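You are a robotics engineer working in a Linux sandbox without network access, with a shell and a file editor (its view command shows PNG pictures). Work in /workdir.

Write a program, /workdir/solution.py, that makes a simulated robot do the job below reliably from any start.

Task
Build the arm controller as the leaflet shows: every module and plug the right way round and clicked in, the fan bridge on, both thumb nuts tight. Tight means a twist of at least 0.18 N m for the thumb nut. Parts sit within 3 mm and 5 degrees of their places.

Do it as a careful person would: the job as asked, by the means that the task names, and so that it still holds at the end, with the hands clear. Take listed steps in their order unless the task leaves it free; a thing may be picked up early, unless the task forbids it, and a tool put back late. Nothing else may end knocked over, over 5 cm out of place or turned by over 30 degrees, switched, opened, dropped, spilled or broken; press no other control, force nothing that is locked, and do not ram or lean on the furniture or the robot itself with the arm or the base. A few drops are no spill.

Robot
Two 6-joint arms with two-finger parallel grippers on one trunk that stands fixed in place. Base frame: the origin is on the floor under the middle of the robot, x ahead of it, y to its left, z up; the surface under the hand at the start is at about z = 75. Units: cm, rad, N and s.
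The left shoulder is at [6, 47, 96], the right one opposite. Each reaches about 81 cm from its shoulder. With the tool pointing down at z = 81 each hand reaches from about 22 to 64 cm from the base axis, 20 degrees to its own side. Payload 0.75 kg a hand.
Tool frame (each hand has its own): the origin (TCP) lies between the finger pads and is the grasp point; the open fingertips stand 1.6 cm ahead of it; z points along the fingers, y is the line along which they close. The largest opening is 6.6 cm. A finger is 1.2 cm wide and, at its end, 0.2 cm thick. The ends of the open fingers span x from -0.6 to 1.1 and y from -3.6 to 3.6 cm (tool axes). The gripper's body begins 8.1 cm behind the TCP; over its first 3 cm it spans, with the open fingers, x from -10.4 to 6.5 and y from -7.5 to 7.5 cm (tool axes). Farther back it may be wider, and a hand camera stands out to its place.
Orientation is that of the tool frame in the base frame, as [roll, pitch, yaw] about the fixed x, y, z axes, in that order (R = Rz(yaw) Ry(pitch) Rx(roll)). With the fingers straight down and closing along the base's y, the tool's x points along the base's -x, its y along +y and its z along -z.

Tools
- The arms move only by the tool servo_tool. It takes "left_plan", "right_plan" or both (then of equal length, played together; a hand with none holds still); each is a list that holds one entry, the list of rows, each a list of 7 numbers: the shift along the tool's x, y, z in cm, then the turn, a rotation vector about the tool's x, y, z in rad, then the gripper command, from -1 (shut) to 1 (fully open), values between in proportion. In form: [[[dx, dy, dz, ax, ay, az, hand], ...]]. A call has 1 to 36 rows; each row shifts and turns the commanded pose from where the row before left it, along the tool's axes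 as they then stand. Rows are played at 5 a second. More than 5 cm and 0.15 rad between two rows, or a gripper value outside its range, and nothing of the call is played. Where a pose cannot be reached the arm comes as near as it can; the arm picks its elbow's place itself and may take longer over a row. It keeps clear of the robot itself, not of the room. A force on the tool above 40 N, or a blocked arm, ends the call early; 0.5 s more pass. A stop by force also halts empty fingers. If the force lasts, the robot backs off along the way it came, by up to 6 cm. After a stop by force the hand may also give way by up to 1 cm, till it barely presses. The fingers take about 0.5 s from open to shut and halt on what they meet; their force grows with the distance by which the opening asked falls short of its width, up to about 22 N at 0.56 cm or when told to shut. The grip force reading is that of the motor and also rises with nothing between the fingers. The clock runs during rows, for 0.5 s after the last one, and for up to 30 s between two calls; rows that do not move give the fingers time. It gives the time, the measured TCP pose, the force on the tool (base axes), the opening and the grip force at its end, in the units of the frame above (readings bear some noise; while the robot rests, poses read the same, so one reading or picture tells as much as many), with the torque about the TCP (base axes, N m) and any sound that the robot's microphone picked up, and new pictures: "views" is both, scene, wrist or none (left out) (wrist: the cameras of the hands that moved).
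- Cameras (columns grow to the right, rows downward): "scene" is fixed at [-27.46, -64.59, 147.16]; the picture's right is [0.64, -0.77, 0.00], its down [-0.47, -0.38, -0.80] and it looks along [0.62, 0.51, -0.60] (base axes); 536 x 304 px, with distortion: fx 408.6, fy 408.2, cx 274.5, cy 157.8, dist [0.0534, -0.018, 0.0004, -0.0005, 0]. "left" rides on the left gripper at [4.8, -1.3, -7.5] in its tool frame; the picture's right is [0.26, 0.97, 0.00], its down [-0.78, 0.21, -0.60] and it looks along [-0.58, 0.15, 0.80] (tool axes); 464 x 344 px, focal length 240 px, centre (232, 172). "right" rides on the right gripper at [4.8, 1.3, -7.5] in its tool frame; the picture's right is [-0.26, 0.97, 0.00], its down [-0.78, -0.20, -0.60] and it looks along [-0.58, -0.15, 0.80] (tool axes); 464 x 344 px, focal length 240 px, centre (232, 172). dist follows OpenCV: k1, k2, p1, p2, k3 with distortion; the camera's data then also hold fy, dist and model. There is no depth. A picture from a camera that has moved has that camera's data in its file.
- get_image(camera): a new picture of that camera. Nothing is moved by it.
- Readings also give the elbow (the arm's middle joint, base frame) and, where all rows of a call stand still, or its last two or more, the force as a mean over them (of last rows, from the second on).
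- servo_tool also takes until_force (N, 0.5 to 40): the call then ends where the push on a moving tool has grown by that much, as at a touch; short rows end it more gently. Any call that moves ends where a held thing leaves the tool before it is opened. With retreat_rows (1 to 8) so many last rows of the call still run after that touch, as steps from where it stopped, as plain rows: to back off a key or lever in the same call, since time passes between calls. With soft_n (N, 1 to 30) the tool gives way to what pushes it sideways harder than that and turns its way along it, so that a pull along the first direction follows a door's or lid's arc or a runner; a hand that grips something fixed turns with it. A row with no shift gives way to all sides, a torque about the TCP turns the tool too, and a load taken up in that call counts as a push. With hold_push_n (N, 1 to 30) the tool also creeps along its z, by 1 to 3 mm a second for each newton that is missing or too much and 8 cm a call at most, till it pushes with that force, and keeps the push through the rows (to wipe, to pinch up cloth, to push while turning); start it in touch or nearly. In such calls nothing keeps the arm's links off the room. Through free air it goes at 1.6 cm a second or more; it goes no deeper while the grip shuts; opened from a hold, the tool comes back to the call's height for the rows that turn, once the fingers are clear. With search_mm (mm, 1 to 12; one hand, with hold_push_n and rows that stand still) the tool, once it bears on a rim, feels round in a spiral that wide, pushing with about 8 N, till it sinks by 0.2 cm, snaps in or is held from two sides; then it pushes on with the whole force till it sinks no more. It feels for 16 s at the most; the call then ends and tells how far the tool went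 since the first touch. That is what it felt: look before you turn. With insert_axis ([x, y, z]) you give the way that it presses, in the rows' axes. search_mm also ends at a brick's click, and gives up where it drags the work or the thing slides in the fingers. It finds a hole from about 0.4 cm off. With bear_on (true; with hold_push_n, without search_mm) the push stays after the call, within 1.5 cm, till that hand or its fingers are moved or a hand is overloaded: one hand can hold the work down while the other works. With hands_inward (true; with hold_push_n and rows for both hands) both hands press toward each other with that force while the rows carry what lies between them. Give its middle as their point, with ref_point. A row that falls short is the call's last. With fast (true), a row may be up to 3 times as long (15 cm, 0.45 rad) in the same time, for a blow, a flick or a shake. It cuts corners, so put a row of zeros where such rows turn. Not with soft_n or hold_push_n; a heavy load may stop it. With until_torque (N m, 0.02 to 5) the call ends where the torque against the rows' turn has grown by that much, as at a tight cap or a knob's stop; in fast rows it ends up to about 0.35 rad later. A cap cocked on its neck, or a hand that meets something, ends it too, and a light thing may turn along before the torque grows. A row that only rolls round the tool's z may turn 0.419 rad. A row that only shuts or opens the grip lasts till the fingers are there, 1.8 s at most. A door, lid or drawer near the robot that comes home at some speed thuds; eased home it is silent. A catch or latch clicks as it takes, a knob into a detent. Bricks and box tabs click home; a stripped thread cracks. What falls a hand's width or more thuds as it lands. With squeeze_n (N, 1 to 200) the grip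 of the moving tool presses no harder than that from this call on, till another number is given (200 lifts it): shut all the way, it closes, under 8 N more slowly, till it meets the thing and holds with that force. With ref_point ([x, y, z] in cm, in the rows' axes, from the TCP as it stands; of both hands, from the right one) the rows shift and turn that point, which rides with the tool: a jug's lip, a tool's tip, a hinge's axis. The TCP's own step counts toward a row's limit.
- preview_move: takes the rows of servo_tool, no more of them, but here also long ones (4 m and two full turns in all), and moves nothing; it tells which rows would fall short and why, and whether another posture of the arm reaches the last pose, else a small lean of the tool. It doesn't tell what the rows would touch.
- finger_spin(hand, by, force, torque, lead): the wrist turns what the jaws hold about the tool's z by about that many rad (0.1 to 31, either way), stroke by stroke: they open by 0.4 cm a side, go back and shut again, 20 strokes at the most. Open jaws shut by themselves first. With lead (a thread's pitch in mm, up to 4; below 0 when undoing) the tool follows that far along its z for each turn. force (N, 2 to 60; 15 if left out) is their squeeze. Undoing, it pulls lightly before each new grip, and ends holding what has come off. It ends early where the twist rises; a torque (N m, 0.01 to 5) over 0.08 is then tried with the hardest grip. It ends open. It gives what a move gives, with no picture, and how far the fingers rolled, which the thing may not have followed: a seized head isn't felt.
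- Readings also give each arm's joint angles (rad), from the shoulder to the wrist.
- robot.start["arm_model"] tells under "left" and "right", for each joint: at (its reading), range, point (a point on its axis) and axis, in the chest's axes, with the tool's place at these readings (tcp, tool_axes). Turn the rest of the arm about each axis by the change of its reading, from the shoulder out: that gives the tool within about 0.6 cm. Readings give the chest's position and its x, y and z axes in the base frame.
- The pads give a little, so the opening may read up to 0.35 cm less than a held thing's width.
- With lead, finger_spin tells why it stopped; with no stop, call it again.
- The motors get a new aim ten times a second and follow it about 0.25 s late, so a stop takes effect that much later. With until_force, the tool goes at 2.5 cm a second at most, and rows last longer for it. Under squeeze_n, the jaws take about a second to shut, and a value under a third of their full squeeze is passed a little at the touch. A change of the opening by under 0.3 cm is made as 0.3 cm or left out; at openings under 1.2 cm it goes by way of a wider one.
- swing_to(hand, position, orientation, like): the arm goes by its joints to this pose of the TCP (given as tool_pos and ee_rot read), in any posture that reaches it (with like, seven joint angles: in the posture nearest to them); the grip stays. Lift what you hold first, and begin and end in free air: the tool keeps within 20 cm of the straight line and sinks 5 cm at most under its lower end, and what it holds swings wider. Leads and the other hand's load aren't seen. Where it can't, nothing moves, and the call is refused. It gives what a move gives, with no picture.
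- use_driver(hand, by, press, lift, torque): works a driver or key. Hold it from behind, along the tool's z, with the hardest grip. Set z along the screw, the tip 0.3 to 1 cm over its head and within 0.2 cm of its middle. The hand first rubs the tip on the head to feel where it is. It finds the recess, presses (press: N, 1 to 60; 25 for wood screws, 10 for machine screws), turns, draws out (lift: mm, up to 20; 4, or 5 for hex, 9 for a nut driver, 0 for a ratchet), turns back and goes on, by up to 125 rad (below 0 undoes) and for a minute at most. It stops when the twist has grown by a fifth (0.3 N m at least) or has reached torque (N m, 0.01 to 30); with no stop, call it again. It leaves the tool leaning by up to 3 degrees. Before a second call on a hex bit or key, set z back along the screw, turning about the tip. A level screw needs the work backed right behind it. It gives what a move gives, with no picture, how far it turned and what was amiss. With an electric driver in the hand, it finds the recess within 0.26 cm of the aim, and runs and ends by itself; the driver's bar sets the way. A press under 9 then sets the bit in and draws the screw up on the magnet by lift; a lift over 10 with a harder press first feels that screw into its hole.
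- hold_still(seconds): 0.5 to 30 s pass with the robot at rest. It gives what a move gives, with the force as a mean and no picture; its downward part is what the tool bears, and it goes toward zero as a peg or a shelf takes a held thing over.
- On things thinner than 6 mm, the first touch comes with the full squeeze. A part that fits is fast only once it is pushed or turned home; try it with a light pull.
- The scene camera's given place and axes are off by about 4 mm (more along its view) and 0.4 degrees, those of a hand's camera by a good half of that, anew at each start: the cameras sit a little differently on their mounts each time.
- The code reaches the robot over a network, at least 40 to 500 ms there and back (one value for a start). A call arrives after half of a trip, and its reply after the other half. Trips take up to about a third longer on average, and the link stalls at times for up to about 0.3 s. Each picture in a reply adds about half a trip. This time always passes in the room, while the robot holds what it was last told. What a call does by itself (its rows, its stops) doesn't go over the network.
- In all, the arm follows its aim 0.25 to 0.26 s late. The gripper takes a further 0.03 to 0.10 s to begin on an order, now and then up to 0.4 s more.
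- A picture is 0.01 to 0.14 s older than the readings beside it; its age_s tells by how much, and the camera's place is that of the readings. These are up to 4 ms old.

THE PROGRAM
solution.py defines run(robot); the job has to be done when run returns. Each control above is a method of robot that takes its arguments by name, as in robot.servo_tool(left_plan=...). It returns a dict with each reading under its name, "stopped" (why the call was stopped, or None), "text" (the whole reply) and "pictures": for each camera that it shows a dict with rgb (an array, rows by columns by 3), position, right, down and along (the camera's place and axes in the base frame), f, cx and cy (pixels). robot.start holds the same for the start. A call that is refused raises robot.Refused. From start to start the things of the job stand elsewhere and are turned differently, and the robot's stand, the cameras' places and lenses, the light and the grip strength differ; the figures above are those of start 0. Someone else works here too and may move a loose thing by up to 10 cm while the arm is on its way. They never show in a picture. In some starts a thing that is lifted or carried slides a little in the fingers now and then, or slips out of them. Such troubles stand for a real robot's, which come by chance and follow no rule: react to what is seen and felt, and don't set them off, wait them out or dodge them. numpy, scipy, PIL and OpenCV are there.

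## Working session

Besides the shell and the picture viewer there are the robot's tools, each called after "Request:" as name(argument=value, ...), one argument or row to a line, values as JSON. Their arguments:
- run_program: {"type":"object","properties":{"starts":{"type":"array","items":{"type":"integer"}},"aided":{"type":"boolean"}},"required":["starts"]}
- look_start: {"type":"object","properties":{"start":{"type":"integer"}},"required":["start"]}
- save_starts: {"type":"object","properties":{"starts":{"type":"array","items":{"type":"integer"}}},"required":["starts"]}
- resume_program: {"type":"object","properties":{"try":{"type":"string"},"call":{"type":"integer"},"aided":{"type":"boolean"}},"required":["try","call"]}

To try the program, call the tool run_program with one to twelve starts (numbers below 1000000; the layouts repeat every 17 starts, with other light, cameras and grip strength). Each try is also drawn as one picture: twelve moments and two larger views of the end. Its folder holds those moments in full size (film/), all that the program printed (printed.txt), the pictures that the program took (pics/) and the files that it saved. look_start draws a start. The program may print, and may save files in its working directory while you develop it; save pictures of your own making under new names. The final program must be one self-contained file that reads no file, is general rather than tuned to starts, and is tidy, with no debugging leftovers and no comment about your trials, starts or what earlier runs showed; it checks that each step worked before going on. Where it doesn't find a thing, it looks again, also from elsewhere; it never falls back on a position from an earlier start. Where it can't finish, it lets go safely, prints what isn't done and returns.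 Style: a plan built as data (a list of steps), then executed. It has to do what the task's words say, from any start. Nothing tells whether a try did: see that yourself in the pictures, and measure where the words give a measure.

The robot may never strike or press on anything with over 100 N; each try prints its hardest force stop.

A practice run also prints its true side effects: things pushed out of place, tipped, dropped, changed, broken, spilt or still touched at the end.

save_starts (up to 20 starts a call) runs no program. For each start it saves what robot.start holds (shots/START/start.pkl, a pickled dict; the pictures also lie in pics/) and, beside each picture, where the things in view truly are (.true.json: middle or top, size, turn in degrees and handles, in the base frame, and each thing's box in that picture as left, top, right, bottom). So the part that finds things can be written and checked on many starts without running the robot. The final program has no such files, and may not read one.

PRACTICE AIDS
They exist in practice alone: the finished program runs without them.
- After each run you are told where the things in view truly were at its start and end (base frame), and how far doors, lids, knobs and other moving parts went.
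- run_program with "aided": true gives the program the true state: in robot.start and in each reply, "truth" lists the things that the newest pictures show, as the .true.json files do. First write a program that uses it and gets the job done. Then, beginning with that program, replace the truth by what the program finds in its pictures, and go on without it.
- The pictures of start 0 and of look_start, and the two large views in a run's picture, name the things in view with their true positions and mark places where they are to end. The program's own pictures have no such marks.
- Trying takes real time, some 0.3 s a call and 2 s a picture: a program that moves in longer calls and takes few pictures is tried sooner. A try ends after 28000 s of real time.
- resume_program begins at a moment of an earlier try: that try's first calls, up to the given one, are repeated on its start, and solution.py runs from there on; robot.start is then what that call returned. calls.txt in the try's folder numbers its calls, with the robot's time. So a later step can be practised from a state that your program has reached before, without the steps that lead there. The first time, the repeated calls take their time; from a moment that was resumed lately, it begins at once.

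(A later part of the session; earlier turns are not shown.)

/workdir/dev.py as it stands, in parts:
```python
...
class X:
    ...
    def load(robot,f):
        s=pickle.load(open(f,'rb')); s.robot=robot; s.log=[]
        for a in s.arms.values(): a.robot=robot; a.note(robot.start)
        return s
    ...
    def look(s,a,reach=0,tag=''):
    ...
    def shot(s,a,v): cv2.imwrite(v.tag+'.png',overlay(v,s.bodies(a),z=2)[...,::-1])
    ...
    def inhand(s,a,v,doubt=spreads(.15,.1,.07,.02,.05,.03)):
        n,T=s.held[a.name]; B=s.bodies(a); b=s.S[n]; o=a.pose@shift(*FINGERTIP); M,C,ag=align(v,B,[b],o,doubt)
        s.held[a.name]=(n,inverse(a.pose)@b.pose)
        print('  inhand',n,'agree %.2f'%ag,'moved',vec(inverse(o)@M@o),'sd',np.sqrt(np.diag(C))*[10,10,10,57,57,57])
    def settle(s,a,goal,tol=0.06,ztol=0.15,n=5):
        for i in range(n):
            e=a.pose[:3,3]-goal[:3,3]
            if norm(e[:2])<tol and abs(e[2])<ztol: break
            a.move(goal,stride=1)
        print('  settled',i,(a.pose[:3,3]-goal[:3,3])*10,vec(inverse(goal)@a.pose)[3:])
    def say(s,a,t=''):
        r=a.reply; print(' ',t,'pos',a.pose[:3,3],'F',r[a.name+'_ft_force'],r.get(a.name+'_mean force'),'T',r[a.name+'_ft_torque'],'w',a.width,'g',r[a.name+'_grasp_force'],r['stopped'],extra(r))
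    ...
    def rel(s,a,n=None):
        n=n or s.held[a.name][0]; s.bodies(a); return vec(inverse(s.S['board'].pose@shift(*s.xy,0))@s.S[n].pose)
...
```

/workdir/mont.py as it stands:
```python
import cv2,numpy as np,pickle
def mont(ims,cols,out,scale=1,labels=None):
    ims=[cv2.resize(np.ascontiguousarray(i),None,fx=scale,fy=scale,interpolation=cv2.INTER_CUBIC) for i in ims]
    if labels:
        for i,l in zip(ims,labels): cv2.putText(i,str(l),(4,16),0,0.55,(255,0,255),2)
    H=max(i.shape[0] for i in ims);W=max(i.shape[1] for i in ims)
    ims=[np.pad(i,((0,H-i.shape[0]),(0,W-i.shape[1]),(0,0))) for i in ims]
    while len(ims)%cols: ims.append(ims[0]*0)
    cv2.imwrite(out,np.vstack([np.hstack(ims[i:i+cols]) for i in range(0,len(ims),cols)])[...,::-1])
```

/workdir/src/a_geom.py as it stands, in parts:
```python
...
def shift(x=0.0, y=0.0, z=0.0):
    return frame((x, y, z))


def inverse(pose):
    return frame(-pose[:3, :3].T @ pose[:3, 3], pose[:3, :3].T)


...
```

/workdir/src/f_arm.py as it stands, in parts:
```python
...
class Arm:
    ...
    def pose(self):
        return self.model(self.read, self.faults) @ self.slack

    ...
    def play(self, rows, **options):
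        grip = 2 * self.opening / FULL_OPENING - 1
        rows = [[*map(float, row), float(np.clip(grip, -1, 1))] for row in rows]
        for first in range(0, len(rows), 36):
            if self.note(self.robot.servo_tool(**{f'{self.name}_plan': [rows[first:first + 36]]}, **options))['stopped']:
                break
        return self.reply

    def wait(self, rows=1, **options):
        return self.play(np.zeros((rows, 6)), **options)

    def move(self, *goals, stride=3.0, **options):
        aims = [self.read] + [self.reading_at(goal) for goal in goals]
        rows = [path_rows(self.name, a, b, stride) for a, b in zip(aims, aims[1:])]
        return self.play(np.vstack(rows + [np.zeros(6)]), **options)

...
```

```bash
cd /workdir; cat dev.py lib.py m.py; cat solution.py; ls runs
```

```text
from lib import *
import pickle,time
def overlay(v,bodies,window=None,z=3,gamma=0.7):
    if window is None: window=(np.array([0,0]),v.size)
    im=cv2.resize((255*(v.crop(window)/255.)**gamma).astype(np.uint8),None,fx=z,fy=z,interpolation=cv2.INTER_CUBIC)
    w=View.__new__(View); w.__dict__.update(v.__dict__); w.focal=v.focal*z; w.centre=(v.centre+.5)*z-.5
    D=Drawing(w,bodies,(window[0]*z,window[1]*z),1); L=np.where(D.near>0,D.label,-1)
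    e=np.zeros(L.shape,bool); e[1:]|=L[1:]!=L[:-1]; e[:,1:]|=L[:,1:]!=L[:,:-1]
    im[e]=(im[e]*0.45+np.array([255,0,255])*0.55).astype(np.uint8)
    return im
def extra(r): return [l for l in r['text'].split('\n') if not l.startswith(('left_','right_','chest','time')) and 'joints allow' not in l]
def vec(T): v=to_vector(T); return np.r_[v[:3]*10,np.degrees(v[3:])]
COL=dict(red=(160,35,35),yellow=(185,150,35),white=(175,175,180))
REL=dict(board=(0,0),tray=(2.8,0),bridge=(10.5,0),processor=(8.8,18),regulator=(9.8,-14),relay=(9.8,-21),red=(2.3,13.5),yellow=(2.3,20.5),white=(-4.2,13.5),plug=(-4.7,-13.5),plug2=(-4.7,-20.5),nut=(2.5,-13.5),nut2=(2.5,-20.5))
def mk(n): return driver_shape(COL[n]) if n in COL else globals()[n.rstrip('2')+'_shape']()
SEAT=dict(processor='processor',regulator='regulator',relay='relay',red='BASE',yellow='LIFT',white='GRIP',plug='inner terminal',plug2='outer terminal')
def grip(point,yaw=0,tilt=0): return shift(*point)@turn(z=np.radians(yaw))@POINTING_DOWN@turn(y=np.radians(tilt))@shift(*-FINGERTIP)
class X:
    def __init__(s,robot,bx,by):
        s.robot=robot; s.S={n:Body(mk(n),shift(bx+x,by+y,75.0 if n=='tray' else 75.4)) for n,(x,y) in REL.items()}
        s.arms={h:Arm(robot,h) for h in ('left','right')}; s.held={}; s.seated=[]; s.n=0; s.log=[]
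    def save(s,f):
        r=s.robot; s.robot=None
        for a in s.arms.values(): a.robot=None
        pickle.dump(s,open(f,'wb')); s.robot=r
        for a in s.arms.values(): a.robot=r
    @staticmethod
    def load(robot,f):
        s=pickle.load(open(f,'rb')); s.robot=robot; s.log=[]
        for a in s.arms.values(): a.robot=robot; a.note(robot.start)
        return s
    def bodies(s,a):
        for h,(n,T) in s.held.items(): s.S[n].pose=s.arms[h].pose@T
        return list(s.S.values())+a.fingers()
    def look(s,a,reach=0,tag=''):
        v=a.picture(); B=s.bodies(a); mv=[s.S['board']]+[s.S[n] for n in s.seated]; keep=[b.pose for b in mv]; o=a.pose; M0=np.eye(4)
        if reach:
            px,sc=slide(v,B,mv,reach,2.0); M0=v.pose@turn(-px[1]/240,px[0]/240,0)@inverse(v.pose)
            for b in mv: b.pose=M0@b.pose
        M,C,ag=align(v,B,mv,o,a.doubt()[0],(3,2,1.2,.7,.7) if reach else (2,1.2,.7,.7))
        for b,k in zip(mv,keep): b.pose=k
        seen=inverse(M@M0)@o
        print('look',a.name,tag,'agree %.2f'%ag,'corr',vec(inverse(o)@seen),'sd',np.sqrt(np.diag(C))*[10,10,10,57,57,57])
        if ag>0.35: a.learn(seen,C)
        v.pose=a.pose@a.mount; s.n+=1; v.tag='%02d_%s'%(s.n,tag); s.log.append((v,a.name,a.read,a.mount,a.width,{n:b.pose for n,b in s.S.items()},dict(s.held)))
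        return v
    def shot(s,a,v): cv2.imwrite(v.tag+'.png',overlay(v,s.bodies(a),z=2)[...,::-1])
    def part(s,a,v,n,doubt=spreads(.3,.3,.05,.003,.003,.1)):
        b=s.S[n]; o=b.pose@shift(z=1.2); M,C,ag=align(v,s.bodies(a),[b],o,doubt)
        print('  part',n,'agree %.2f'%ag,'moved',vec(inverse(o)@M@o),'sd',np.sqrt(np.diag(C))*[10,10,10,57,57,57])
    def inhand(s,a,v,doubt=spreads(.15,.1,.07,.02,.05,.03)):
        n,T=s.held[a.name]; B=s.bodies(a); b=s.S[n]; o=a.pose@shift(*FINGERTIP); M,C,ag=align(v,B,[b],o,doubt)
        s.held[a.name]=(n,inverse(a.pose)@b.pose)
        print('  inhand',n,'agree %.2f'%ag,'moved',vec(inverse(o)@M@o),'sd',np.sqrt(np.diag(C))*[10,10,10,57,57,57])
    def settle(s,a,goal,tol=0.06,ztol=0.15,n=5):
        for i in range(n):
            e=a.pose[:3,3]-goal[:3,3]
            if norm(e[:2])<tol and abs(e[2])<ztol: break
            a.move(goal,stride=1)
        print('  settled',i,(a.pose[:3,3]-goal[:3,3])*10,vec(inverse(goal)@a.pose)[3:])
    def say(s,a,t=''):
        r=a.reply; print(' ',t,'pos',a.pose[:3,3],'F',r[a.name+'_ft_force'],r.get(a.name+'_mean force'),'T',r[a.name+'_ft_torque'],'w',a.width,'g',r[a.name+'_grasp_force'],r['stopped'],extra(r))
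    def pick(s,a,n,G,width):
        S=s.S; print('== pick',n); a.opening=min(6.6,width+1.6)
        up=shift(z=max(0,86.5-a.pose[2,3]))@a.pose
        a.move(up,shift(z=9)@S[n].pose@G); a.move(shift(z=2.5)@S[n].pose@G); v=s.look(a,0,n+'_above'); s.part(a,v,n)
        a.move(shift(z=1.2)@S[n].pose@G,stride=1); a.move(shift(z=0.5)@S[n].pose@G,stride=1); v=s.look(a,0,n+'_near'); s.part(a,v,n); s.shot(a,v)
        s.settle(a,S[n].pose@G,0.1,0.08); before=inverse(a.pose)@S[n].pose
        a.jaws(0); s.say(a,'shut')
        s.held[a.name]=(n,inverse(a.pose)@S[n].pose); print('  in hand vs plan',vec(G@before),vec(G@s.held[a.name][1]))
        a.move(shift(z=9)@a.pose); v=s.look(a,0,n+'_up'); s.inhand(a,v); s.shot(a,v); print('  in hand vs plan',vec(G@s.held[a.name][1]))
    def hover(s,a,xy,zs):
        n=s.held[a.name][0]
        s.at=at=lambda z,dx=0,dy=0: s.S['board'].pose@shift(xy[0]+dx,xy[1]+dy,z)@inverse(s.held[a.name][1])
        a.move(at(9.5),at(zs+2)); v=s.look(a,0,n+'_over'); s.inhand(a,v)
        a.move(at(zs+1),stride=1); a.move(at(zs+0.5),stride=1); v=s.look(a,0,n+'_hover'); s.inhand(a,v); s.shot(a,v)
        s.xy=xy; del s.at
        return at
    def rel(s,a,n=None):
        n=n or s.held[a.name][0]; s.bodies(a); return vec(inverse(s.S['board'].pose@shift(*s.xy,0))@s.S[n].pose)
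    def release(s,a):
        n=s.held[a.name][0]; s.bodies(a)
        a.jaws(a.width+0.9); s.say(a,'open'); del s.held[a.name]; a.move(shift(z=3)@a.pose); v=s.look(a,0,n+'_left'); s.part(a,v,n,spreads(.1,.1,.2,.03,.03,.03)); s.shot(a,v)
        print('  final',s.rel(a,n))
import glob
for _f in sorted(glob.glob('/workdir/src/[a-y]_*.py')): exec(compile(open(_f).read(),_f,'exec'))
np.set_printoptions(precision=2,suppress=True,linewidth=200)
import sys,cv2,glob
from mont import mont
# m.py out cols crop(x0,y0,x1,y1|-) scale files...
out,cols,crop,scale=sys.argv[1:5]; fs=sys.argv[5:]
ims=[cv2.imread(f)[...,::-1] for f in fs]
if crop!='-':
    x0,y0,x1,y1=map(int,crop.split(',')); ims=[i[y0:y1,x0:x1] for i in ims]
mont(ims,int(cols),out,float(scale),[f.split('/')[-1][:-4] for f in fs])
import sys; sys.path.insert(0,'/workdir')
from dev import *
from scipy.optimize import least_squares
def run(robot):
    A={h:Arm(robot,h) for h in ('left','right')}; rng=np.random.default_rng(2); res={}
    def frozen(a,p):
        q=joint_angles(a.name,a.read); f=lambda d: tool_pose(a.name,q+np.r_[d,0,0,0])
        return f(least_squares(lambda d:f(d)[:3,3]-p,np.zeros(3)).x)
    def go(a,*aims,stride=1.0,still=1):
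        aims=[a.read]+list(aims)
        a.play(np.vstack([path_rows(a.name,p,q,stride) for p,q in zip(aims,aims[1:])]+[np.zeros((still,6))]))
    for h,c,park in (('left',[33,10,88],[24,30,102]),('left',[42,4,88],[24,30,102]),('right',[35,-3,88],[22,-22,103])):
      a=A[h]; o=A['left' if h=='right' else 'right']
      o.move(frame([22,-25,103] if o.name=='right' else [24,30,102])@POINTING_DOWN)
      for trial in range(6):
        for mode in ('plain','frozen','stroke','fstroke'):
            goal=shift(*(c+rng.normal(size=3)*[1,1,0]))@turn(z=rng.normal()*0.2)@POINTING_DOWN
            go(a,shift(rng.normal()*2,rng.normal()*2,6)@goal,stride=3); go(a,shift(z=1.5)@goal,stride=2); go(a,goal)
            E=[]; err=lambda g:(a.read[:3,3]-g[:3,3])*10
            E.append(err(goal))
            for k in range(4):
                if mode=='plain': go(a,goal)
                elif mode=='frozen': go(a,frozen(a,goal[:3,3]))
                else:
                    g=goal if mode=='stroke' else frozen(a,goal[:3,3])
                    dq=np.array([0.015,-0.05,0,0.025 if mode=='stroke' else 0,0,0]); q=joint_angles(h,g)
                    up=tool_pose(h,joint_angles(h,shift(z=2.5)@g)+dq*[1,0,0,1,0,0]) if mode=='stroke' else tool_pose(h,np.r_[joint_angles(h,shift(z=2.5)@g)[:3]+[0.012,0,0],q[3:]])
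                    go(a,up,up,g)
                E.append(err(goal))
            g=shift(z=-0.5)@a.read; fr=trial%2
            go(a,frozen(a,g[:3,3]) if fr else g,stride=0.25); E.append(err(g))
            res.setdefault((h,c[0],mode),[]).append(np.array(E)); print(h,c[0],mode,fr,*[np.round(e,1) for e in E])
    pickle.dump(res,open('res.pkl','wb'))
002_start0
004_start105
005_start105
006_start105
007_start105
008_start105
009_start105
010_start105
```

```bash
cd /workdir; cat runs/008_start105/calls.txt | cut -c1-150 | head -130; echo; cat runs/009_start105/calls.txt | cut -c1-200; ls runs/009_start105 runs/008_start105
```

```text
1 2.2 s servo_tool
2 4.7 s servo_tool
3 4.9 s get_image
4 8.2 s servo_tool
5 8.5 s get_image
6 11.8 s servo_tool
7 12.1 s get_image
8 15.6 s servo_tool
9 18.4 s servo_tool
10 18.7 s get_image
11 21.7 s servo_tool
12 22.0 s get_image
13 25.4 s servo_tool
14 25.7 s get_image
15 30.2 s servo_tool
16 31.8 s servo_tool
17 32.1 s get_image
18 34.1 s servo_tool
19 35.3 s servo_tool
20 35.5 s get_image
21 37.3 s servo_tool
22 38.8 s servo_tool
23 40.4 s servo_tool
24 40.7 s get_image
25 43.7 s servo_tool
26 44.0 s get_image
27 46.1 s servo_tool
28 47.3 s servo_tool
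29 47.6 s get_image
30 49.6 s servo_tool
31 50.8 s servo_tool
32 52.0 s servo_tool
33 53.2 s servo_tool
34 54.4 s servo_tool
35 55.6 s servo_tool
36 58.0 s servo_tool
37 60.4 s servo_tool
38 62.8 s servo_tool
39 65.2 s servo_tool
40 66.5 s servo_tool
41 66.9 s get_image
42 71.9 s servo_tool
43 75.9 s servo_tool
44 77.6 s servo_tool
45 77.9 s get_image
46 79.7 s servo_tool
47 80.9 s servo_tool
48 81.2 s get_image
49 82.8 s servo_tool
50 84.0 s servo_tool
51 85.2 s servo_tool
52 86.4 s servo_tool
53 87.6 s servo_tool
54 89.2 s servo_tool
55 90.8 s servo_tool
56 91.1 s get_image
57 94.1 s servo_tool
58 94.3 s get_image
59 96.7 s servo_tool
60 98.0 s servo_tool
61 98.3 s get_image
62 100.3 s servo_tool
63 101.6 s servo_tool
64 102.8 s servo_tool
65 104.0 s servo_tool
66 105.2 s servo_tool
67 106.4 s servo_tool
68 108.8 s servo_tool
69 111.2 s servo_tool
70 113.6 s servo_tool
71 116.0 s servo_tool
72 118.4 s servo_tool
73 120.0 s servo_tool
74 121.2 s servo_tool
75 121.5 s get_image
76 126.5 s servo_tool
77 128.2 s servo_tool
78 128.4 s get_image
79 130.2 s servo_tool
80 131.4 s servo_tool
81 131.8 s get_image
82 133.2 s servo_tool
83 134.4 s servo_tool
84 136.1 s servo_tool
85 137.7 s servo_tool
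86 138.0 s get_image
87 140.9 s servo_tool
88 141.2 s get_image
89 143.2 s servo_tool
90 144.4 s servo_tool
91 144.7 s get_image
92 146.7 s servo_tool
93 149.1 s servo_tool
94 151.5 s servo_tool
95 153.8 s servo_tool
96 156.2 s servo_tool
97 158.7 s servo_tool
98 160.3 s servo_tool
99 161.5 s servo_tool
100 161.8 s get_image
101 166.0 s servo_tool
102 168.8 s servo_tool
103 170.4 s servo_tool
104 170.7 s get_image
105 172.4 s servo_tool
106 173.6 s servo_tool
107 173.9 s get_image
108 175.5 s servo_tool
109 176.7 s servo_tool
110 177.9 s servo_tool
111 179.1 s servo_tool
112 180.3 s servo_tool
113 182.0 s servo_tool
114 183.6 s servo_tool
115 183.9 s get_image
116 186.6 s servo_tool
117 186.9 s get_image
118 189.0 s servo_tool
119 190.2 s servo_tool
120 190.5 s get_image
121 192.4 s servo_tool
122 193.6 s servo_tool
123 194.8 s servo_tool
124 196.2 s servo_tool
125 198.6 s servo_tool
126 201.0 s servo_tool
127 203.5 s servo_tool
128 205.9 s servo_tool
129 208.2 s servo_tool
130 210.7 s servo_tool

1 2.2 s servo_tool
2 4.7 s servo_tool
3 4.9 s get_image
4 8.2 s servo_tool
5 8.5 s get_image
6 11.8 s servo_tool
7 12.1 s get_image
8 15.5 s servo_tool
9 18.4 s servo_tool
10 18.7 s get_image
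11 21.7 s servo_tool
12 22.1 s get_image
13 25.4 s servo_tool
14 25.7 s get_image
15 28.4 s servo_tool
16 30.0 s servo_tool
17 30.3 s get_image
18 32.3 s servo_tool
19 33.5 s servo_tool
20 33.7 s get_image
21 35.6 s servo_tool
22 37.2 s servo_tool
23 38.8 s servo_tool
24 39.0 s get_image
25 41.8 s servo_tool
26 42.1 s get_image
27 44.2 s servo_tool
28 45.7 s servo_tool
29 45.9 s get_image
30 48.1 s servo_tool
31 49.3 s servo_tool
32 50.5 s servo_tool
33 51.7 s servo_tool
34 53.0 s servo_tool
35 54.2 s servo_tool
36 55.6 s servo_tool
37 57.2 s servo_tool
38 58.8 s servo_tool
39 60.0 s servo_tool
40 60.2 s get_image
41 64.0 s servo_tool
42 65.4 s servo_tool
43 65.7 s get_image
44 70.2 s servo_tool
45 73.5 s servo_tool
46 75.2 s servo_tool
47 75.5 s get_image
48 77.4 s servo_tool
49 78.6 s servo_tool
50 78.8 s get_image
51 80.7 s servo_tool
52 81.9 s servo_tool
53 83.1 s servo_tool
54 84.2 s servo_tool
55 85.4 s servo_tool
56 87.0 s servo_tool
57 88.6 s servo_tool
58 88.9 s get_image
59 91.3 s servo_tool
60 91.6 s get_image
61 93.7 s servo_tool
62 94.9 s servo_tool
63 95.2 s get_image
64 97.0 s servo_tool
65 98.3 s servo_tool
66 99.5 s servo_tool
67 100.7 s servo_tool
68 101.9 s servo_tool
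69 103.1 s servo_tool
70 104.3 s servo_tool
71 105.7 s servo_tool
72 107.3 s servo_tool
73 107.6 s get_image
74 136.2 s finger_spin
75 136.4 s get_image
76 139.3 s finger_spin
77 139.6 s get_image
78 142.4 s finger_spin
79 142.7 s get_image
runs/008_start105:
08_processor_near.png
09_processor_up.png
11_processor_hover.png
12_processor_left.png
14_regulator_near.png
15_regulator_up.png
17_regulator_hover.png
18_regulator_left.png
20_relay_near.png
21_relay_up.png
23_relay_hover.png
24_relay_left.png
26_red_near.png
27_red_up.png
29_red_hover.png
30_red_left.png
32_yellow_near.png
33_yellow_up.png
35_yellow_hover.png
36_yellow_left.png
38_white_near.png
39_white_up.png
41_white_hover.png
42_white_left.png
44_plug_near.png
45_plug_up.png
47_plug_hover.png
48_plug_left.png
50_plug2_near.png
51_plug2_up.png
53_plug2_hover.png
54_plug2_left.png
calls.txt
film
film.png
pics
printed.txt
solution.py

runs/009_start105:
08_bridge_near.png
09_bridge_up.png
11_bridge_hover.png
12_bridge_down.png
13_bridge_left.png
15_nut_near.png
16_nut_up.png
18_nut_hover.png
19_nut_down.png
20_nut_spun.png
21_nut_spun.png
22_nut_spun.png
calls.txt
film
film.png
pics
printed.txt
solution.py
```

```bash
cd /workdir; cat runs/009_start105/printed.txt | cut -c1-330; ls runs/009_start105/*.py; cat t4.py | head -50
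```

```text
look right board agree 0.73 corr [-2.14 -5.71  0.55  1.11  1.29  2.05] sd [0.83 0.75 0.37 0.24 0.29 0.09]
look right board agree 0.65 corr [-1.09 -0.78  0.8  -0.03 -0.02  0.04] sd [0.24 0.3  0.23 0.16 0.15 0.07]
look right board agree 0.73 corr [-0.7   0.56 -0.16 -0.25  0.22  0.09] sd [0.37 0.43 0.24 0.18 0.17 0.06]
look left board agree 0.75 corr [-0.72 -0.35  0.26 -0.36 -0.94  1.72] sd [0.89 0.88 0.35 0.28 0.31 0.09]
look left board agree 0.75 corr [-0.19 -0.01  0.58  0.11 -0.08 -0.08] sd [0.33 0.42 0.28 0.2  0.17 0.07]
look left board agree 0.73 corr [-0.31  0.   -0.26 -0.03 -0.17  0.  ] sd [0.36 0.44 0.23 0.2  0.19 0.07]
== pick bridge
look left bridge_above agree 0.28 corr [ 0.61 -0.44  0.49 -0.03  0.06  0.13] sd [0.25 1.13 1.24 0.31 0.3  0.13]
  part bridge agree 0.80 moved [ 0.11 -0.76  0.75 -0.15 -0.   -0.01] sd [0.04 0.07 0.13 0.09 0.15 0.05]
look left bridge_near agree 0.12 corr [ 1.16  0.96  2.2  -0.06  0.08  0.1 ] sd [0.1  0.72 1.06 0.31 0.3  0.12]
  part bridge agree 0.77 moved [ 0.26  0.1  -0.09 -0.01 -0.05 -0.08] sd [0.04 0.06 0.11 0.09 0.15 0.04]
  settled 1 [ 0.05 -0.25  0.69] [ 0.02  0.06 -0.26]
  shut pos [43.68  4.82 77.69] F [-4.3, 4.4, 2.3] [-2.99, 3.23, 1.76] T [-0.01, -0.09, 0.04] w 3.89 g 29.8 None []
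  in hand vs plan [-0.02  0.28 -0.7   0.02 -0.06 -0.26] [-0.99  1.24 -0.68  0.13  0.17 -0.26]
look left bridge_up agree 0.32 corr [ 0.47  1.67  0.94 -0.02  0.1   0.15] sd [0.43 1.09 1.46 0.31 0.29 0.16]
  inhand bridge agree 0.66 moved [-0.36 -1.04 -0.08  0.2  -0.76 -0.11] sd [0.04 0.07 0.1  0.08 0.37 0.05]
  in hand vs plan [-0.54  0.17 -0.62 -0.07 -0.6  -0.16]
look left bridge_over agree 0.66 corr [ 0.22  0.04 -0.36  0.03  0.07 -0.19] sd [0.42 0.33 0.28 0.18 0.26 0.08]
  inhand bridge agree 0.67 moved [ 0.13 -0.06 -0.08 -0.07 -0.1  -0.02] sd [0.04 0.06 0.1  0.09 0.37 0.04]
look left bridge_hover agree 0.63 corr [-0.04  0.01 -0.41  0.08 -0.04 -0.08] sd [0.31 0.23 0.27 0.17 0.26 0.08]
  inhand bridge agree 0.73 moved [ 0.14 -0.04 -0.04  0.01  0.43  0.05] sd [0.04 0.06 0.09 0.08 0.34 0.04]
saved at 45.7
  settled 4 [-1.35  1.   -2.29] [-0.3   0.33 -0.35]
  [-1.01  0.38 60.42  0.01  0.1   0.06] pos [33.88  5.03 83.64] F [0.5, -0.5, 1.4] None T [0.11, 0.11, -0.03] w 3.89 g 30.2 None []
  [-0.48 -0.39 59.02 -0.16 -0.02 -0.06] pos [33.93  4.96 83.5 ] F [-2.0, 2.4, 1.0] None T [0.05, 0.07, 0.01] w 3.89 g 30.3 None []
  [ 0.65 -0.46 54.02 -0.28 -0.13 -0.07] pos [34.04  4.96 83.  ] F [-0.3, 0.7, 1.8] None T [0.17, 0.08, 0.04] w 3.89 g 30.5 None []
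  [ 0.11  0.39 47.42 -0.11 -0.01 -0.02] pos [33.99  5.04 82.34] F [-1.0, 1.5, 4.1] None T [-0.13, 0.09, -0.06] w 3.89 g 29.8 None []
  [ 0.74 -0.39 46.92 -0.28 -0.12 -0.08] pos [34.04  4.96 82.29] F [-0.9, 1.2, 8.4] None T [0.02, 0.08, 0.01] w 3.89 g 30.3 None []
look left bridge_down agree 0.62 corr [-0.08 -0.08 -0.2   0.07 -0.09 -0.04] sd [0.11 0.13 0.14 0.12 0.14 0.05]
  inhand bridge agree 0.76 moved [ 0.05 -0.02 -0.01  0.02  0.32 -0.02] sd [0.04 0.06 0.1  0.09 0.32 0.04]
[ 0.76 -0.53 46.95 -0.32  0.12 -0.08]
  open pos [34.06  4.94 82.29] F [0.3, -1.2, -0.8] [0.79, -1.17, 0.53] T [0.07, 0.09, 0.0] w 4.78 g 0.0 None []
look left bridge_left agree 0.59 corr [-0.28 -0.14 -0.34 -0.02 -0.09 -0.03] sd [0.15 0.17 0.17 0.14 0.15 0.06]
  part bridge agree 0.78 moved [-0.06  0.9   0.29  0.03 -0.32  0.11] sd [0.05 0.06 0.12 0.1  0.31 0.05]
  final [ 0.78  0.37 47.23 -0.29 -0.2   0.04]
== pick nut
look right nut_above agree 0.53 corr [-0.51 -0.26 -0.01  0.17 -0.02  0.02] sd [0.22 0.19 0.26 0.18 0.17 0.12]
  part nut agree 0.73 moved [-0.22 -0.42  0.19 -0.   -0.01  1.17] sd [0.15 0.12 0.42 0.17 0.17 3.8 ]
look right nut_near agree 0.34 corr [-0.09  0.32 -0.07  0.02 -0.13  0.02] sd [0.4  0.2  0.36 0.23 0.22 0.15]
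  part nut agree 0.66 moved [-0.12 -0.02  0.13 -0.   -0.01  1.16] sd [0.16 0.13 0.38 0.17 0.17 3.42]
  settled 4 [-0.01  0.02 -0.95] [0.   0.15 0.11]
  shut pos [35.28 -8.19 77.3 ] F [-0.3, -0.1, -0.4] [0.0, -0.74, -0.32] T [-0.11, 0.07, 0.0] w 2.43 g 29.9 None []
  in hand vs plan [ 0.04  0.01  0.94  0.11 -0.1   0.11] [ 1.13 -1.02  0.86  0.11  0.07  0.23]
look right nut_up agree 0.65 corr [ 0.58  0.5   0.12  0.02 -0.14  0.06] sd [0.28 0.19 0.41 0.15 0.15 0.1 ]
  inhand nut agree 0.66 moved [ 0.17  1.54 -0.05  0.68 -0.3  -0.04] sd [0.32 0.21 0.46 0.97 1.08 1.34]
  in hand vs plan [-0.04 -0.07  0.93 -0.16 -0.62  0.27]
look right nut_over agree 0.61 corr [ 0.87 -0.03  0.07 -0.26 -0.12 -0.04] sd [0.17 0.16 0.28 0.11 0.12 0.06]
  inhand nut agree 0.73 moved [ 0.01  0.14 -0.17  0.41 -0.24 -0.38] sd [0.32 0.2  0.44 0.93 1.06 1.05]
look right nut_hover agree 0.51 corr [-0.    0.39  0.59 -0.   -0.13 -0.04] sd [0.14 0.15 0.25 0.13 0.13 0.07]
  inhand nut agree 0.67 moved [ 0.04 -0.02 -0.01  0.05  0.43  0.23] sd [0.33 0.2  0.44 0.94 1.02 1.28]
saved at 94.9
  settled 4 [-0.1   0.21 -2.36] [ 0.06  0.06 -0.18]
  [-0.21 -0.03 60.85 -0.12  0.04  0.07] pos [33.8  -2.6  83.32] F [2.1, 3.9, -2.7] None T [0.09, -0.07, 0.02] w 2.43 g 29.9 None []
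  [-0.08  0.19 61.04 -0.04 -0.04  0.06] pos [33.81 -2.58 83.34] F [2.7, 4.6, -1.7] None T [-0.12, 0.03, 0.01] w 2.43 g 29.6 None []
  [ 0.95  1.32 60.56  0.36 -0.37 -0.17] pos [33.9  -2.49 83.3 ] F [2.3, 3.4, -0.7] None T [-0.1, 0.03, 0.0] w 2.43 g 30.6 None []
  [ 1.06  1.7  59.76  0.85 -0.11 -0.11] pos [33.92 -2.46 83.22] F [-0.2, 0.4, 5.8] None T [-0.16, 0.05, -0.01] w 2.43 g 29.4 None []
look right nut_down agree 0.51 corr [ 0.07  0.33  0.26 -0.01 -0.26  0.02] sd [0.12 0.13 0.24 0.12 0.12 0.07]
  inhand nut agree 0.63 moved [ 0.13 -0.02 -0.06  0.1   0.22  0.15] sd [0.34 0.21 0.45 0.96 1.06 1.3 ]
[ 0.9   1.57 59.9   0.74 -0.13 -0.3 ]
saved at 107.3
  [ 6.15 -2.67 64.23  1.69 -1.01 39.83] pos [34.21 -2.79 83.67] F [-1.1, -1.7, 0.5] [-1.48, -2.29, 0.56] T [0.0, -0.04, 0.01] w 0.0 g 13.1 the grip shut on nothing ['fingers rolled: 2.443', 'strokes: 2', 'stopped: the grip shut on nothing']
136.2 ['stopped', 'text', 'time_s', 'chest position', 'chest axes', 'fingers rolled', 'strokes', 'pictures']
look right nut_spun agree 0.53 corr [ 0.66 -0.34 -0.12 -0.16 -0.08  0.05] sd [0.18 0.19 0.26 0.15 0.15 0.07]
  [ 6.61 -3.28 64.42  1.64 -0.81 39.81] pos [34.26 -2.85 83.69] F [-1.5, -1.8, 0.6] [-1.27, -1.8, 0.39] T [-0.04, -0.03, -0.03] w 0.0 g 13.2 the jaws are shut, and hold nothing ['fingers rolled: 0.0', 'strokes: 0', 'stopped: the jaws are shut, and hold nothing']
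139.3 ['stopped', 'text', 'time_s', 'chest position', 'chest axes', 'fingers rolled', 'strokes', 'pictures']
look right nut_spun agree 0.53 corr [ 0.41 -0.29 -0.02 -0.13 -0.09  0.04] sd [0.18 0.19 0.25 0.15 0.14 0.07]
  [ 6.81 -3.21 64.14  1.7  -0.8  39.8 ] pos [34.28 -2.85 83.66] F [-1.8, -0.8, -0.2] [-0.96, -1.49, 0.57] T [0.0, -0.01, -0.01] w 0.0 g 13.2 the jaws are shut, and hold nothing ['fingers rolled: 0.0', 'strokes: 0', 'stopped: the jaws are shut, and hold nothing']
142.4 ['stopped', 'text', 'time_s', 'chest position', 'chest axes', 'fingers rolled', 'strokes', 'pictures']
look right nut_spun agree 0.54 corr [ 0.35 -0.15 -0.15 -0.1  -0.08  0.01] sd [0.18 0.18 0.26 0.14 0.14 0.07]
runs/009_start105/solution.py
from lib import *
import pickle,os,time
x=np.load('fing.npy'); print(x[:9])
def campose(pic): return frame(pic['position'],Rotation.from_matrix(np.stack([pic['right'],pic['down'],pic['along']],1)).as_matrix())
def toolpose(r,h): return frame(r[h+'_tool_pos'],Rotation.from_euler('xyz',r[h+'_ee_rot']).as_matrix())
S=list(range(17))+[20,37,54,71,88,122,139]
cams=sorted(['L','R']+[h+str(s) for s in S for h in('left','right')])
for s in S:
    r=pickle.load(open(f'shots/{s}/start.pkl','rb')); out=[]
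    for h in('left','right'):
        t=time.time(); o=camera_offset([(View(r['pictures'][h],inverse(toolpose(r,h))@campose(r['pictures'][h])),6.6)]); k=9+3*cams.index(h+str(s))
        out+=[o,o-x[k:k+3]]
    print(s,*out,'%.2f'%(time.time()-t))
```

View /workdir/start0/pics/000_scene.png

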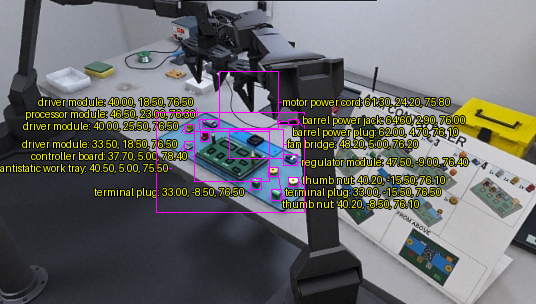

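```bash
cd /workdir; cat runs/009_start105/solution.py; cat runs/008_start105/solution.py; sed -n 130,400p runs/008_start105/calls.txt | grep -E " (237.4|276.1|324.3|374.4) s"; python m.py v/a.png 2 - 0.8 runs/009_start105/{15,18,19,20}_*.png
```

```text
import sys; sys.path.insert(0,'/workdir')
from dev import *
def run(robot):
    x=X(robot,32.7,5); L,R=x.arms['left'],x.arms['right']; S=x.S
    park={'left':frame((24,30,102))@POINTING_DOWN,'right':frame((22,-22,103))@POINTING_DOWN}
    L.move(park['left'])
    for p,yaw,tilt in [((30,2,92),0,0),((31,0,87),60,0),((32,2,88),0,-15)]:
        R.move(grip(p,yaw,tilt)); v=x.look(R,50,'board')
    R.move(park['right'])
    for p,yaw,tilt in [((30,7,92),0,0),((31,9,87),-60,0),((33,7,88),0,-20)]:
        L.move(grip(p,yaw,tilt)); v=x.look(L,50,'board')
    a=L; x.pick(a,'bridge',grip((0,0,0.65),0),4.0); at=x.hover(a,(0.83,0),STUD_TOP)
    x.save('/workdir/state_bridge.pkl'); print('saved at',a.reply['time_s'])
    x.settle(a,at(STUD_TOP+0.3),0.06,0.15)
    for z in (5.9,5.6,5.2,4.8,4.5):
        a.move(at(z),stride=0.3); x.say(a,x.rel(a))
    v=x.look(a,0,'bridge_down'); x.inhand(a,v); x.shot(a,v); print(x.rel(a))
    x.release(a); x.seated.append('bridge'); S['bridge'].pose=S['board'].pose@shift(*x.xy,POST_TOP)
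    a.move(shift(z=8)@a.pose,park['left'])
    a=R; x.pick(a,'nut',grip((0,0,0.45),45),2.6); at=x.hover(a,STUDS['second stud'],STUD_TOP)
    x.save('/workdir/state_nut.pkl'); print('saved at',a.reply['time_s'])
    x.settle(a,at(STUD_TOP+0.3),0.06,0.15)
    for z in (6.0,5.8,5.6,5.4):
        a.move(at(z),stride=0.3); x.say(a,x.rel(a))
        if a.reply['right_ft_force'][2]>6: break
    v=x.look(a,0,'nut_down'); x.inhand(a,v); x.shot(a,v); print(x.rel(a))
    x.save('/workdir/state_nut2.pkl'); print('saved at',a.reply['time_s'])
    for k in range(3):
        r=a.note(robot.finger_spin(hand='right',by=6.3,force=15,torque=0.22,lead=1.0)); x.say(a,x.rel(a)); print(r['time_s'],[k for k in r if not k.startswith(('left_','right_'))])
        v=x.look(a,0,'nut_spun'); x.shot(a,v)
import sys; sys.path.insert(0,'/workdir')
from dev import *
def run(robot):
    x=X(robot,32.7,5); L,R=x.arms['left'],x.arms['right']; S=x.S
    park={'left':frame((24,30,102))@POINTING_DOWN,'right':frame((22,-22,103))@POINTING_DOWN}
    L.move(park['left'])
    for p,yaw,tilt in [((30,2,92),0,0),((31,0,87),60,0),((32,2,88),0,-15)]:
        R.move(grip(p,yaw,tilt)); v=x.look(R,50,'board')
    R.move(park['right'])
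    for p,yaw,tilt in [((30,7,92),0,0),((31,9,87),-60,0),((33,7,88),0,-20)]:
        L.move(grip(p,yaw,tilt)); v=x.look(L,50,'board')
    last=L
    for a,n,G,w in [(L,'processor',grip((0,-0.19,1.1),-90),2.0),(R,'regulator',grip((0,0.7,1.1),90),1.3),(R,'relay',grip((0,0,1.2),0),2.0),
                    (L,'red',grip((0.3,0,1.15),0),1.4),(L,'yellow',grip((0.3,0,1.15),0),1.4),(L,'white',grip((0.3,0,1.15),0),1.4),
                    (R,'plug',grip((0,0,1.15),90),1.4),(R,'plug2',grip((0,0,1.15),0),2.2)]:
        if last is not a: last.move(shift(z=8)@last.pose,park[last.name]); last=a
        x.pick(a,n,G,w); at=x.hover(a,SOCKETS[SEAT[n]][:2],SOCKET_TOP)
        x.save(f'/workdir/state_{n}.pkl'); print('saved at',a.reply['time_s'])
        x.settle(a,at(SOCKET_TOP+0.25),0.06,0.15)
        a.move(at(SOCKET_TOP-0.15),stride=0.3); x.say(a,x.rel(a))
        for F in (5,10,15,20,25):
            a.wait(8,hold_push_n=F); x.say(a,'%d %s'%(F,x.rel(a)))
            if 'heard' in a.reply['text']: break
        x.release(a); x.seated.append(n); S[n].pose=S['board'].pose@shift(*x.xy,PCB_TOP)
    last.move(shift(z=8)@last.pose,park[last.name])
    x.save('/workdir/state_plugged.pkl'); print('saved at',last.reply['time_s'])
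150 237.4 s servo_tool
175 276.1 s servo_tool
203 324.3 s servo_tool
236 374.4 s servo_tool
```

View /workdir/v/a.png

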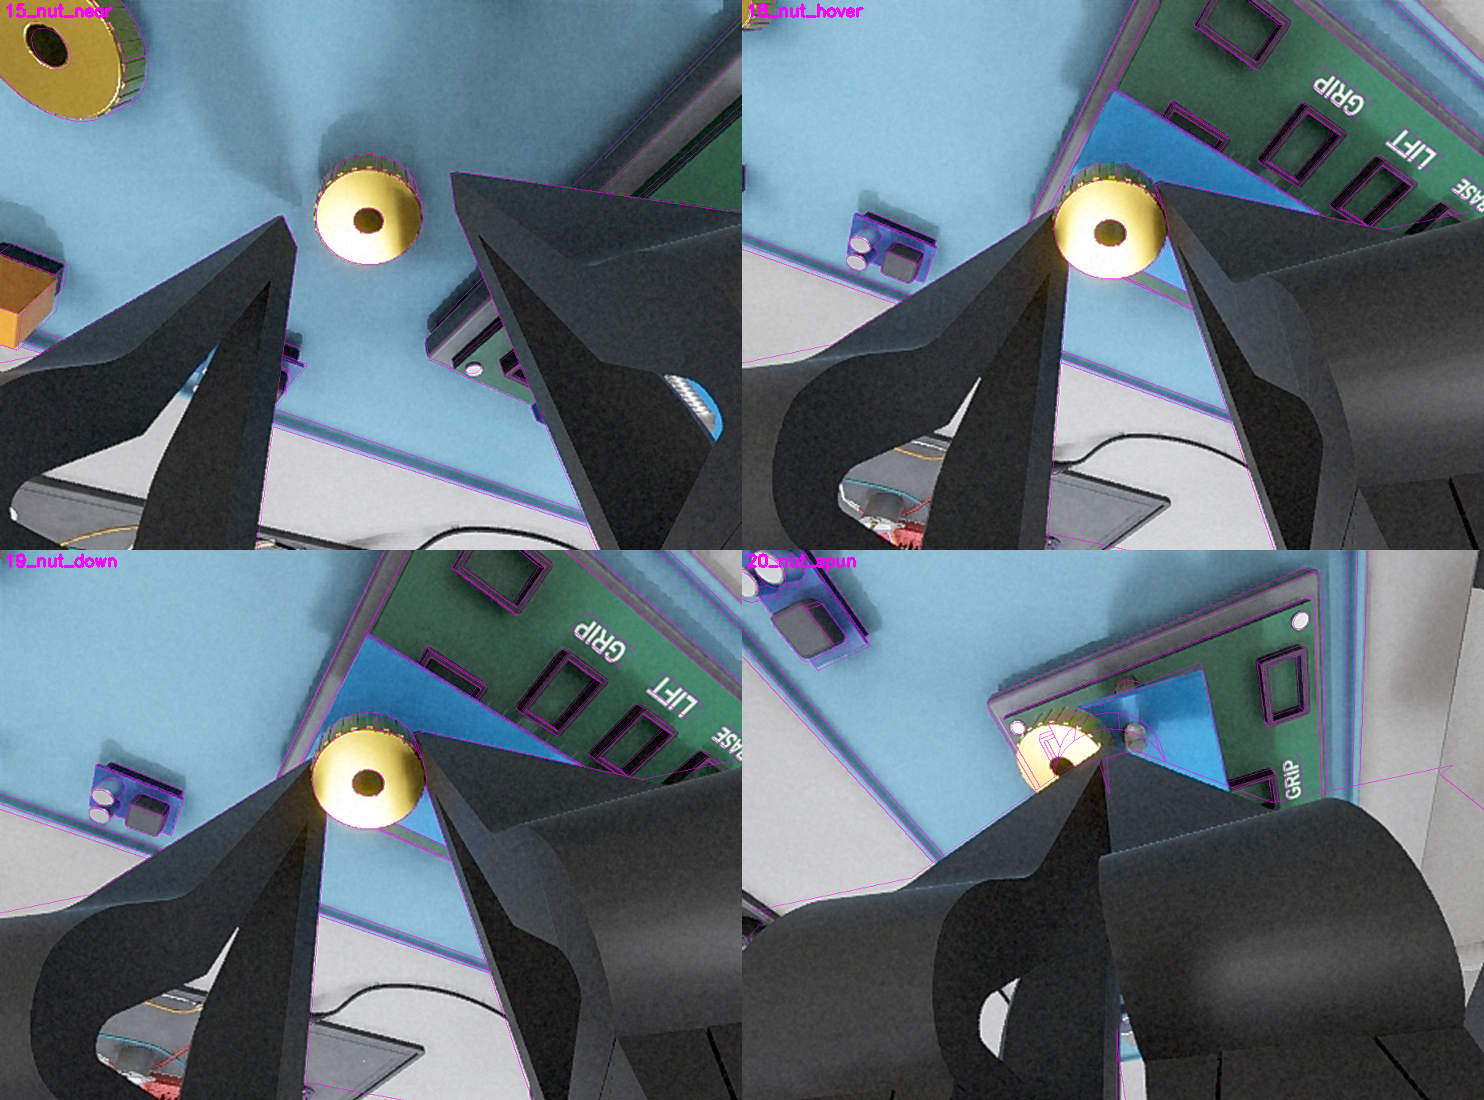

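```bash
cd /workdir; cat > solution.py <<'E'
import sys; sys.path.insert(0,'/workdir')
from dev import *
def run(robot):
    x=X.load(robot,'/workdir/state_nut.pkl'); a=x.arms['right']; S=x.S
    at=lambda z,dx=0,dy=0: S['board'].pose@shift(x.xy[0]+dx,x.xy[1]+dy,z)@inverse(x.held[a.name][1])
    print(a.reply['right_joint angles'])
    x.settle(a,at(STUD_TOP+0.3),0.06,0.15); x.say(a,x.rel(a))
    a.move(at(5.9),stride=0.3); x.say(a,x.rel(a))
    a.wait(6,hold_push_n=4); x.say(a,x.rel(a))
    a.wait(6,hold_push_n=8,search_mm=3); x.say(a,x.rel(a)); print(a.reply['time_s'])
    v=x.look(a,0,'nut_down'); x.inhand(a,v); x.shot(a,v); print(x.rel(a))
    ref=[float(c) for c in x.held[a.name][1][:3,3]]; print(ref)
    for k in range(4):
        a.play([[0,0,0,0,0,0.14]]*5,hold_push_n=5,ref_point=ref); x.say(a,x.rel(a)); print(a.reply['right_joint angles'],a.reply['time_s'])
    v=x.look(a,0,'nut_turned'); x.inhand(a,v); x.shot(a,v); print(x.rel(a))
    for k in range(3):
        a.move(shift(z=0.4)@a.pose,stride=0.2); x.say(a,x.rel(a))
    v=x.look(a,0,'nut_pulled'); x.inhand(a,v); x.shot(a,v); print(x.rel(a))
E
```

```text
(no output)
```

Request:
resume_program(
  try="009_start105",
  call=62,
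)

```text
start 105: the program ran to its end; ended at 135 s after 18 calls; force stops 0; side effects: wc nut is still touched; wc base is still touched; wc bridge does not stay where it was left; picture: runs/011_start105/film.png
truly, at the start (base frame, cm): fan bridge middle [43.2, 5.0, 76.2], turned -90.0 degrees; processor module middle [41.5, 23.0, 76.3], turned -90.0 degrees; regulator module middle [42.5, -9.0, 76.4], turned -90.0 degrees; relay middle [42.5, -16.0, 76.6], turned -90.0 degrees; driver module middle [35.0, 18.5, 76.5], turned -90.0 degrees; driver module middle [35.0, 25.5, 76.5], turned -90.0 degrees; driver module middle [28.5, 18.5, 76.5], turned -90.0 degrees; terminal plug middle [28.0, -8.5, 76.5], turned -90.0 degrees; terminal plug middle [28.0, -15.5, 76.5], turned -90.0 degrees; thumb nut middle [35.2, -8.5, 76.1], turned -90.0 degrees; thumb nut middle [35.2, -15.5, 76.1], turned -90.0 degrees; controller board middle [32.7, 5.0, 78.4], turned -90.0 degrees; antistatic work tray middle [35.5, 5.0, 75.5], turned -90.0 degrees; motor power cord middle [56.3, 24.2, 75.8]; barrel power plug middle [57.0, 4.7, 76.1], turned -124.0 degrees; controller leaflet middle [43.9, -44.9, 88.3], turned -99.0 degrees
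truly, at the end (base frame, cm): fan bridge middle [35.9, 4.6, 81.3], turned -107.0 degrees; processor module middle [41.5, 23.0, 76.3], turned -90.0 degrees; regulator module middle [42.5, -9.0, 76.4], turned -90.0 degrees; relay middle [42.5, -16.0, 76.6], turned -90.0 degrees; driver module middle [35.0, 18.5, 76.5], turned -90.0 degrees; driver module middle [35.0, 25.5, 76.5], turned -90.0 degrees; driver module middle [28.5, 18.5, 76.5], turned -90.0 degrees; terminal plug middle [28.0, -8.5, 76.5], turned -90.0 degrees; terminal plug middle [28.0, -15.5, 76.5], turned -90.0 degrees; thumb nut middle [34.7, -4.3, 81.0], turned 110.0 degrees; thumb nut middle [35.2, -15.5, 76.1], turned -90.0 degrees; controller board middle [32.7, 5.1, 78.4], turned -90.0 degrees; antistatic work tray middle [35.5, 5.0, 75.5], turned -90.0 degrees; table tennis ball middle [63.7, -18.0, 81.6], turned -90.0 degrees; small plastic cup middle [63.7, -18.0, 77.4], turned -90.0 degrees; stepper motor middle [69.8, -4.5, 76.2], turned -70.0 degrees
truly, parts that move: bench power switch turns from -10 (shut) to 10 (open) degrees: 10 at the start, 10 to 10 on the way, 10 at the end
7 83.38] F [2.3, 4.4, -1.2] None T [-0.07, -0.02, 0.06] w 2.43 g 30.2 None []
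  [ 1.94  2.75 59.91  0.81 -0.56 -0.06] pos [34.   -2.36 83.23] F [-0.1, 0.3, 8.1] [1.47, 2.8, 2.93] T [-0.24, 0.15, 0.04] w 2.43 g 30.1 None []
  [ 4.07  4.05 59.58  1.86 -1.06  0.62] pos [34.19 -2.26 83.21] F [-2.3, -2.6, 10.2] [0.02, -0.08, 8.92] T [-0.23, 0.18, -0.01] w 2.43 g 29.8 None ['the right tool went since the first touch: [0.17, 0.09, -0.04]']
121.2
look right nut_down agree 0.53 corr [ 0.21  0.28  0.21 -0.02 -0.22 -0.07] sd [0.11 0.12 0.24 0.12 0.12 0.06]
  inhand nut agree 0.66 moved [ 0.08  0.04 -0.01 -0.    2.71  0.16] sd [0.37 0.21 0.47 0.93 1.05 1.2 ]
[ 3.71  3.74 59.71  0.04  0.8   0.56]
[0.3878846823072415, 0.011479610127167916, 1.8382020210364658]
  [  8.72   1.87  58.1    0.39   2.4  -40.36] pos [34.78 -2.71 83.05] F [0.3, 0.6, -0.3] None T [0.12, -0.03, -0.04] w 2.43 g 30.3 None []
[1.0, 0.719, 0.0, 1.244, 0.007, 1.115, 0.881] 124.0
  [ 12.03   0.19  53.7    0.83   3.95 -80.17] pos [35.03 -3.12 82.6 ] F [2.0, 0.0, 11.5] None T [-0.13, 0.18, 0.11] w 2.43 g 29.3 None []
[0.993, 0.721, 0.0, 1.26, 0.007, 1.101, 1.569] 125.9
  [  14.5    -4.9    52.37    0.37    4.88 -120.82] pos [35.07 -3.75 82.47] F [3.5, -0.6, 1.0] None T [-0.12, 0.02, 0.05] w 2.43 g 29.3 None []
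[0.988, 0.714, 0.0, 1.272, 0.002, 1.11, 2.276] 127.8
  [  11.74  -15.01   47.55   -0.96    3.71 -158.68] pos [34.58 -4.68 82.  ] F [-8.2, -18.1, 13.7] None T [0.07, 0.12, 0.49] w 2.43 g 30.1 None []
[0.986, 0.712, 0.0, 1.297, 0.002, 1.126, 2.934] 129.6
look right nut_turned agree 0.40 corr [-0.18 -0.39 -0.27 -0.38 -0.21 -0.06] sd [0.14 0.08 0.18 0.1  0.17 0.1 ]
  inhand nut agree 0.67 moved [ 0.42 -0.42 -0.01  0.02  4.77  0.32] sd [0.32 0.18 0.43 0.91 1.01 1.18]
[  11.08  -14.32   48.02    3.26    8.93 -158.76]
  [  10.95  -14.44   48.12    3.36    8.91 -159.68] pos [34.49 -4.69 82.05] F [-6.5, -15.7, 6.0] None T [-0.04, 0.02, 0.36] w 2.43 g 29.7 None []
  [  10.78  -14.45   48.22    3.4     8.9  -160.13] pos [34.47 -4.69 82.06] F [-4.2, -10.8, 2.1] None T [-0.02, -0.03, 0.32] w 2.43 g 29.7 None []
  [  10.72  -14.61   48.42    3.39    8.74 -160.88] pos [34.46 -4.7  82.08] F [-2.1, -8.2, 0.1] None T [0.0, -0.07, 0.18] w 2.43 g 29.6 None []
look right nut_pulled agree 0.38 corr [-0.01 -0.09 -0.22 -0.17 -0.1  -0.05] sd [0.13 0.09 0.17 0.1  0.16 0.1 ]
  inhand nut agree 0.67 moved [ 0.23  0.02 -0.25  0.22  1.15  0.23] sd [0.32 0.18 0.42 0.9  0.95 1.16]
[  10.87  -14.28   48.74    4.13   10.17 -161.02]
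```

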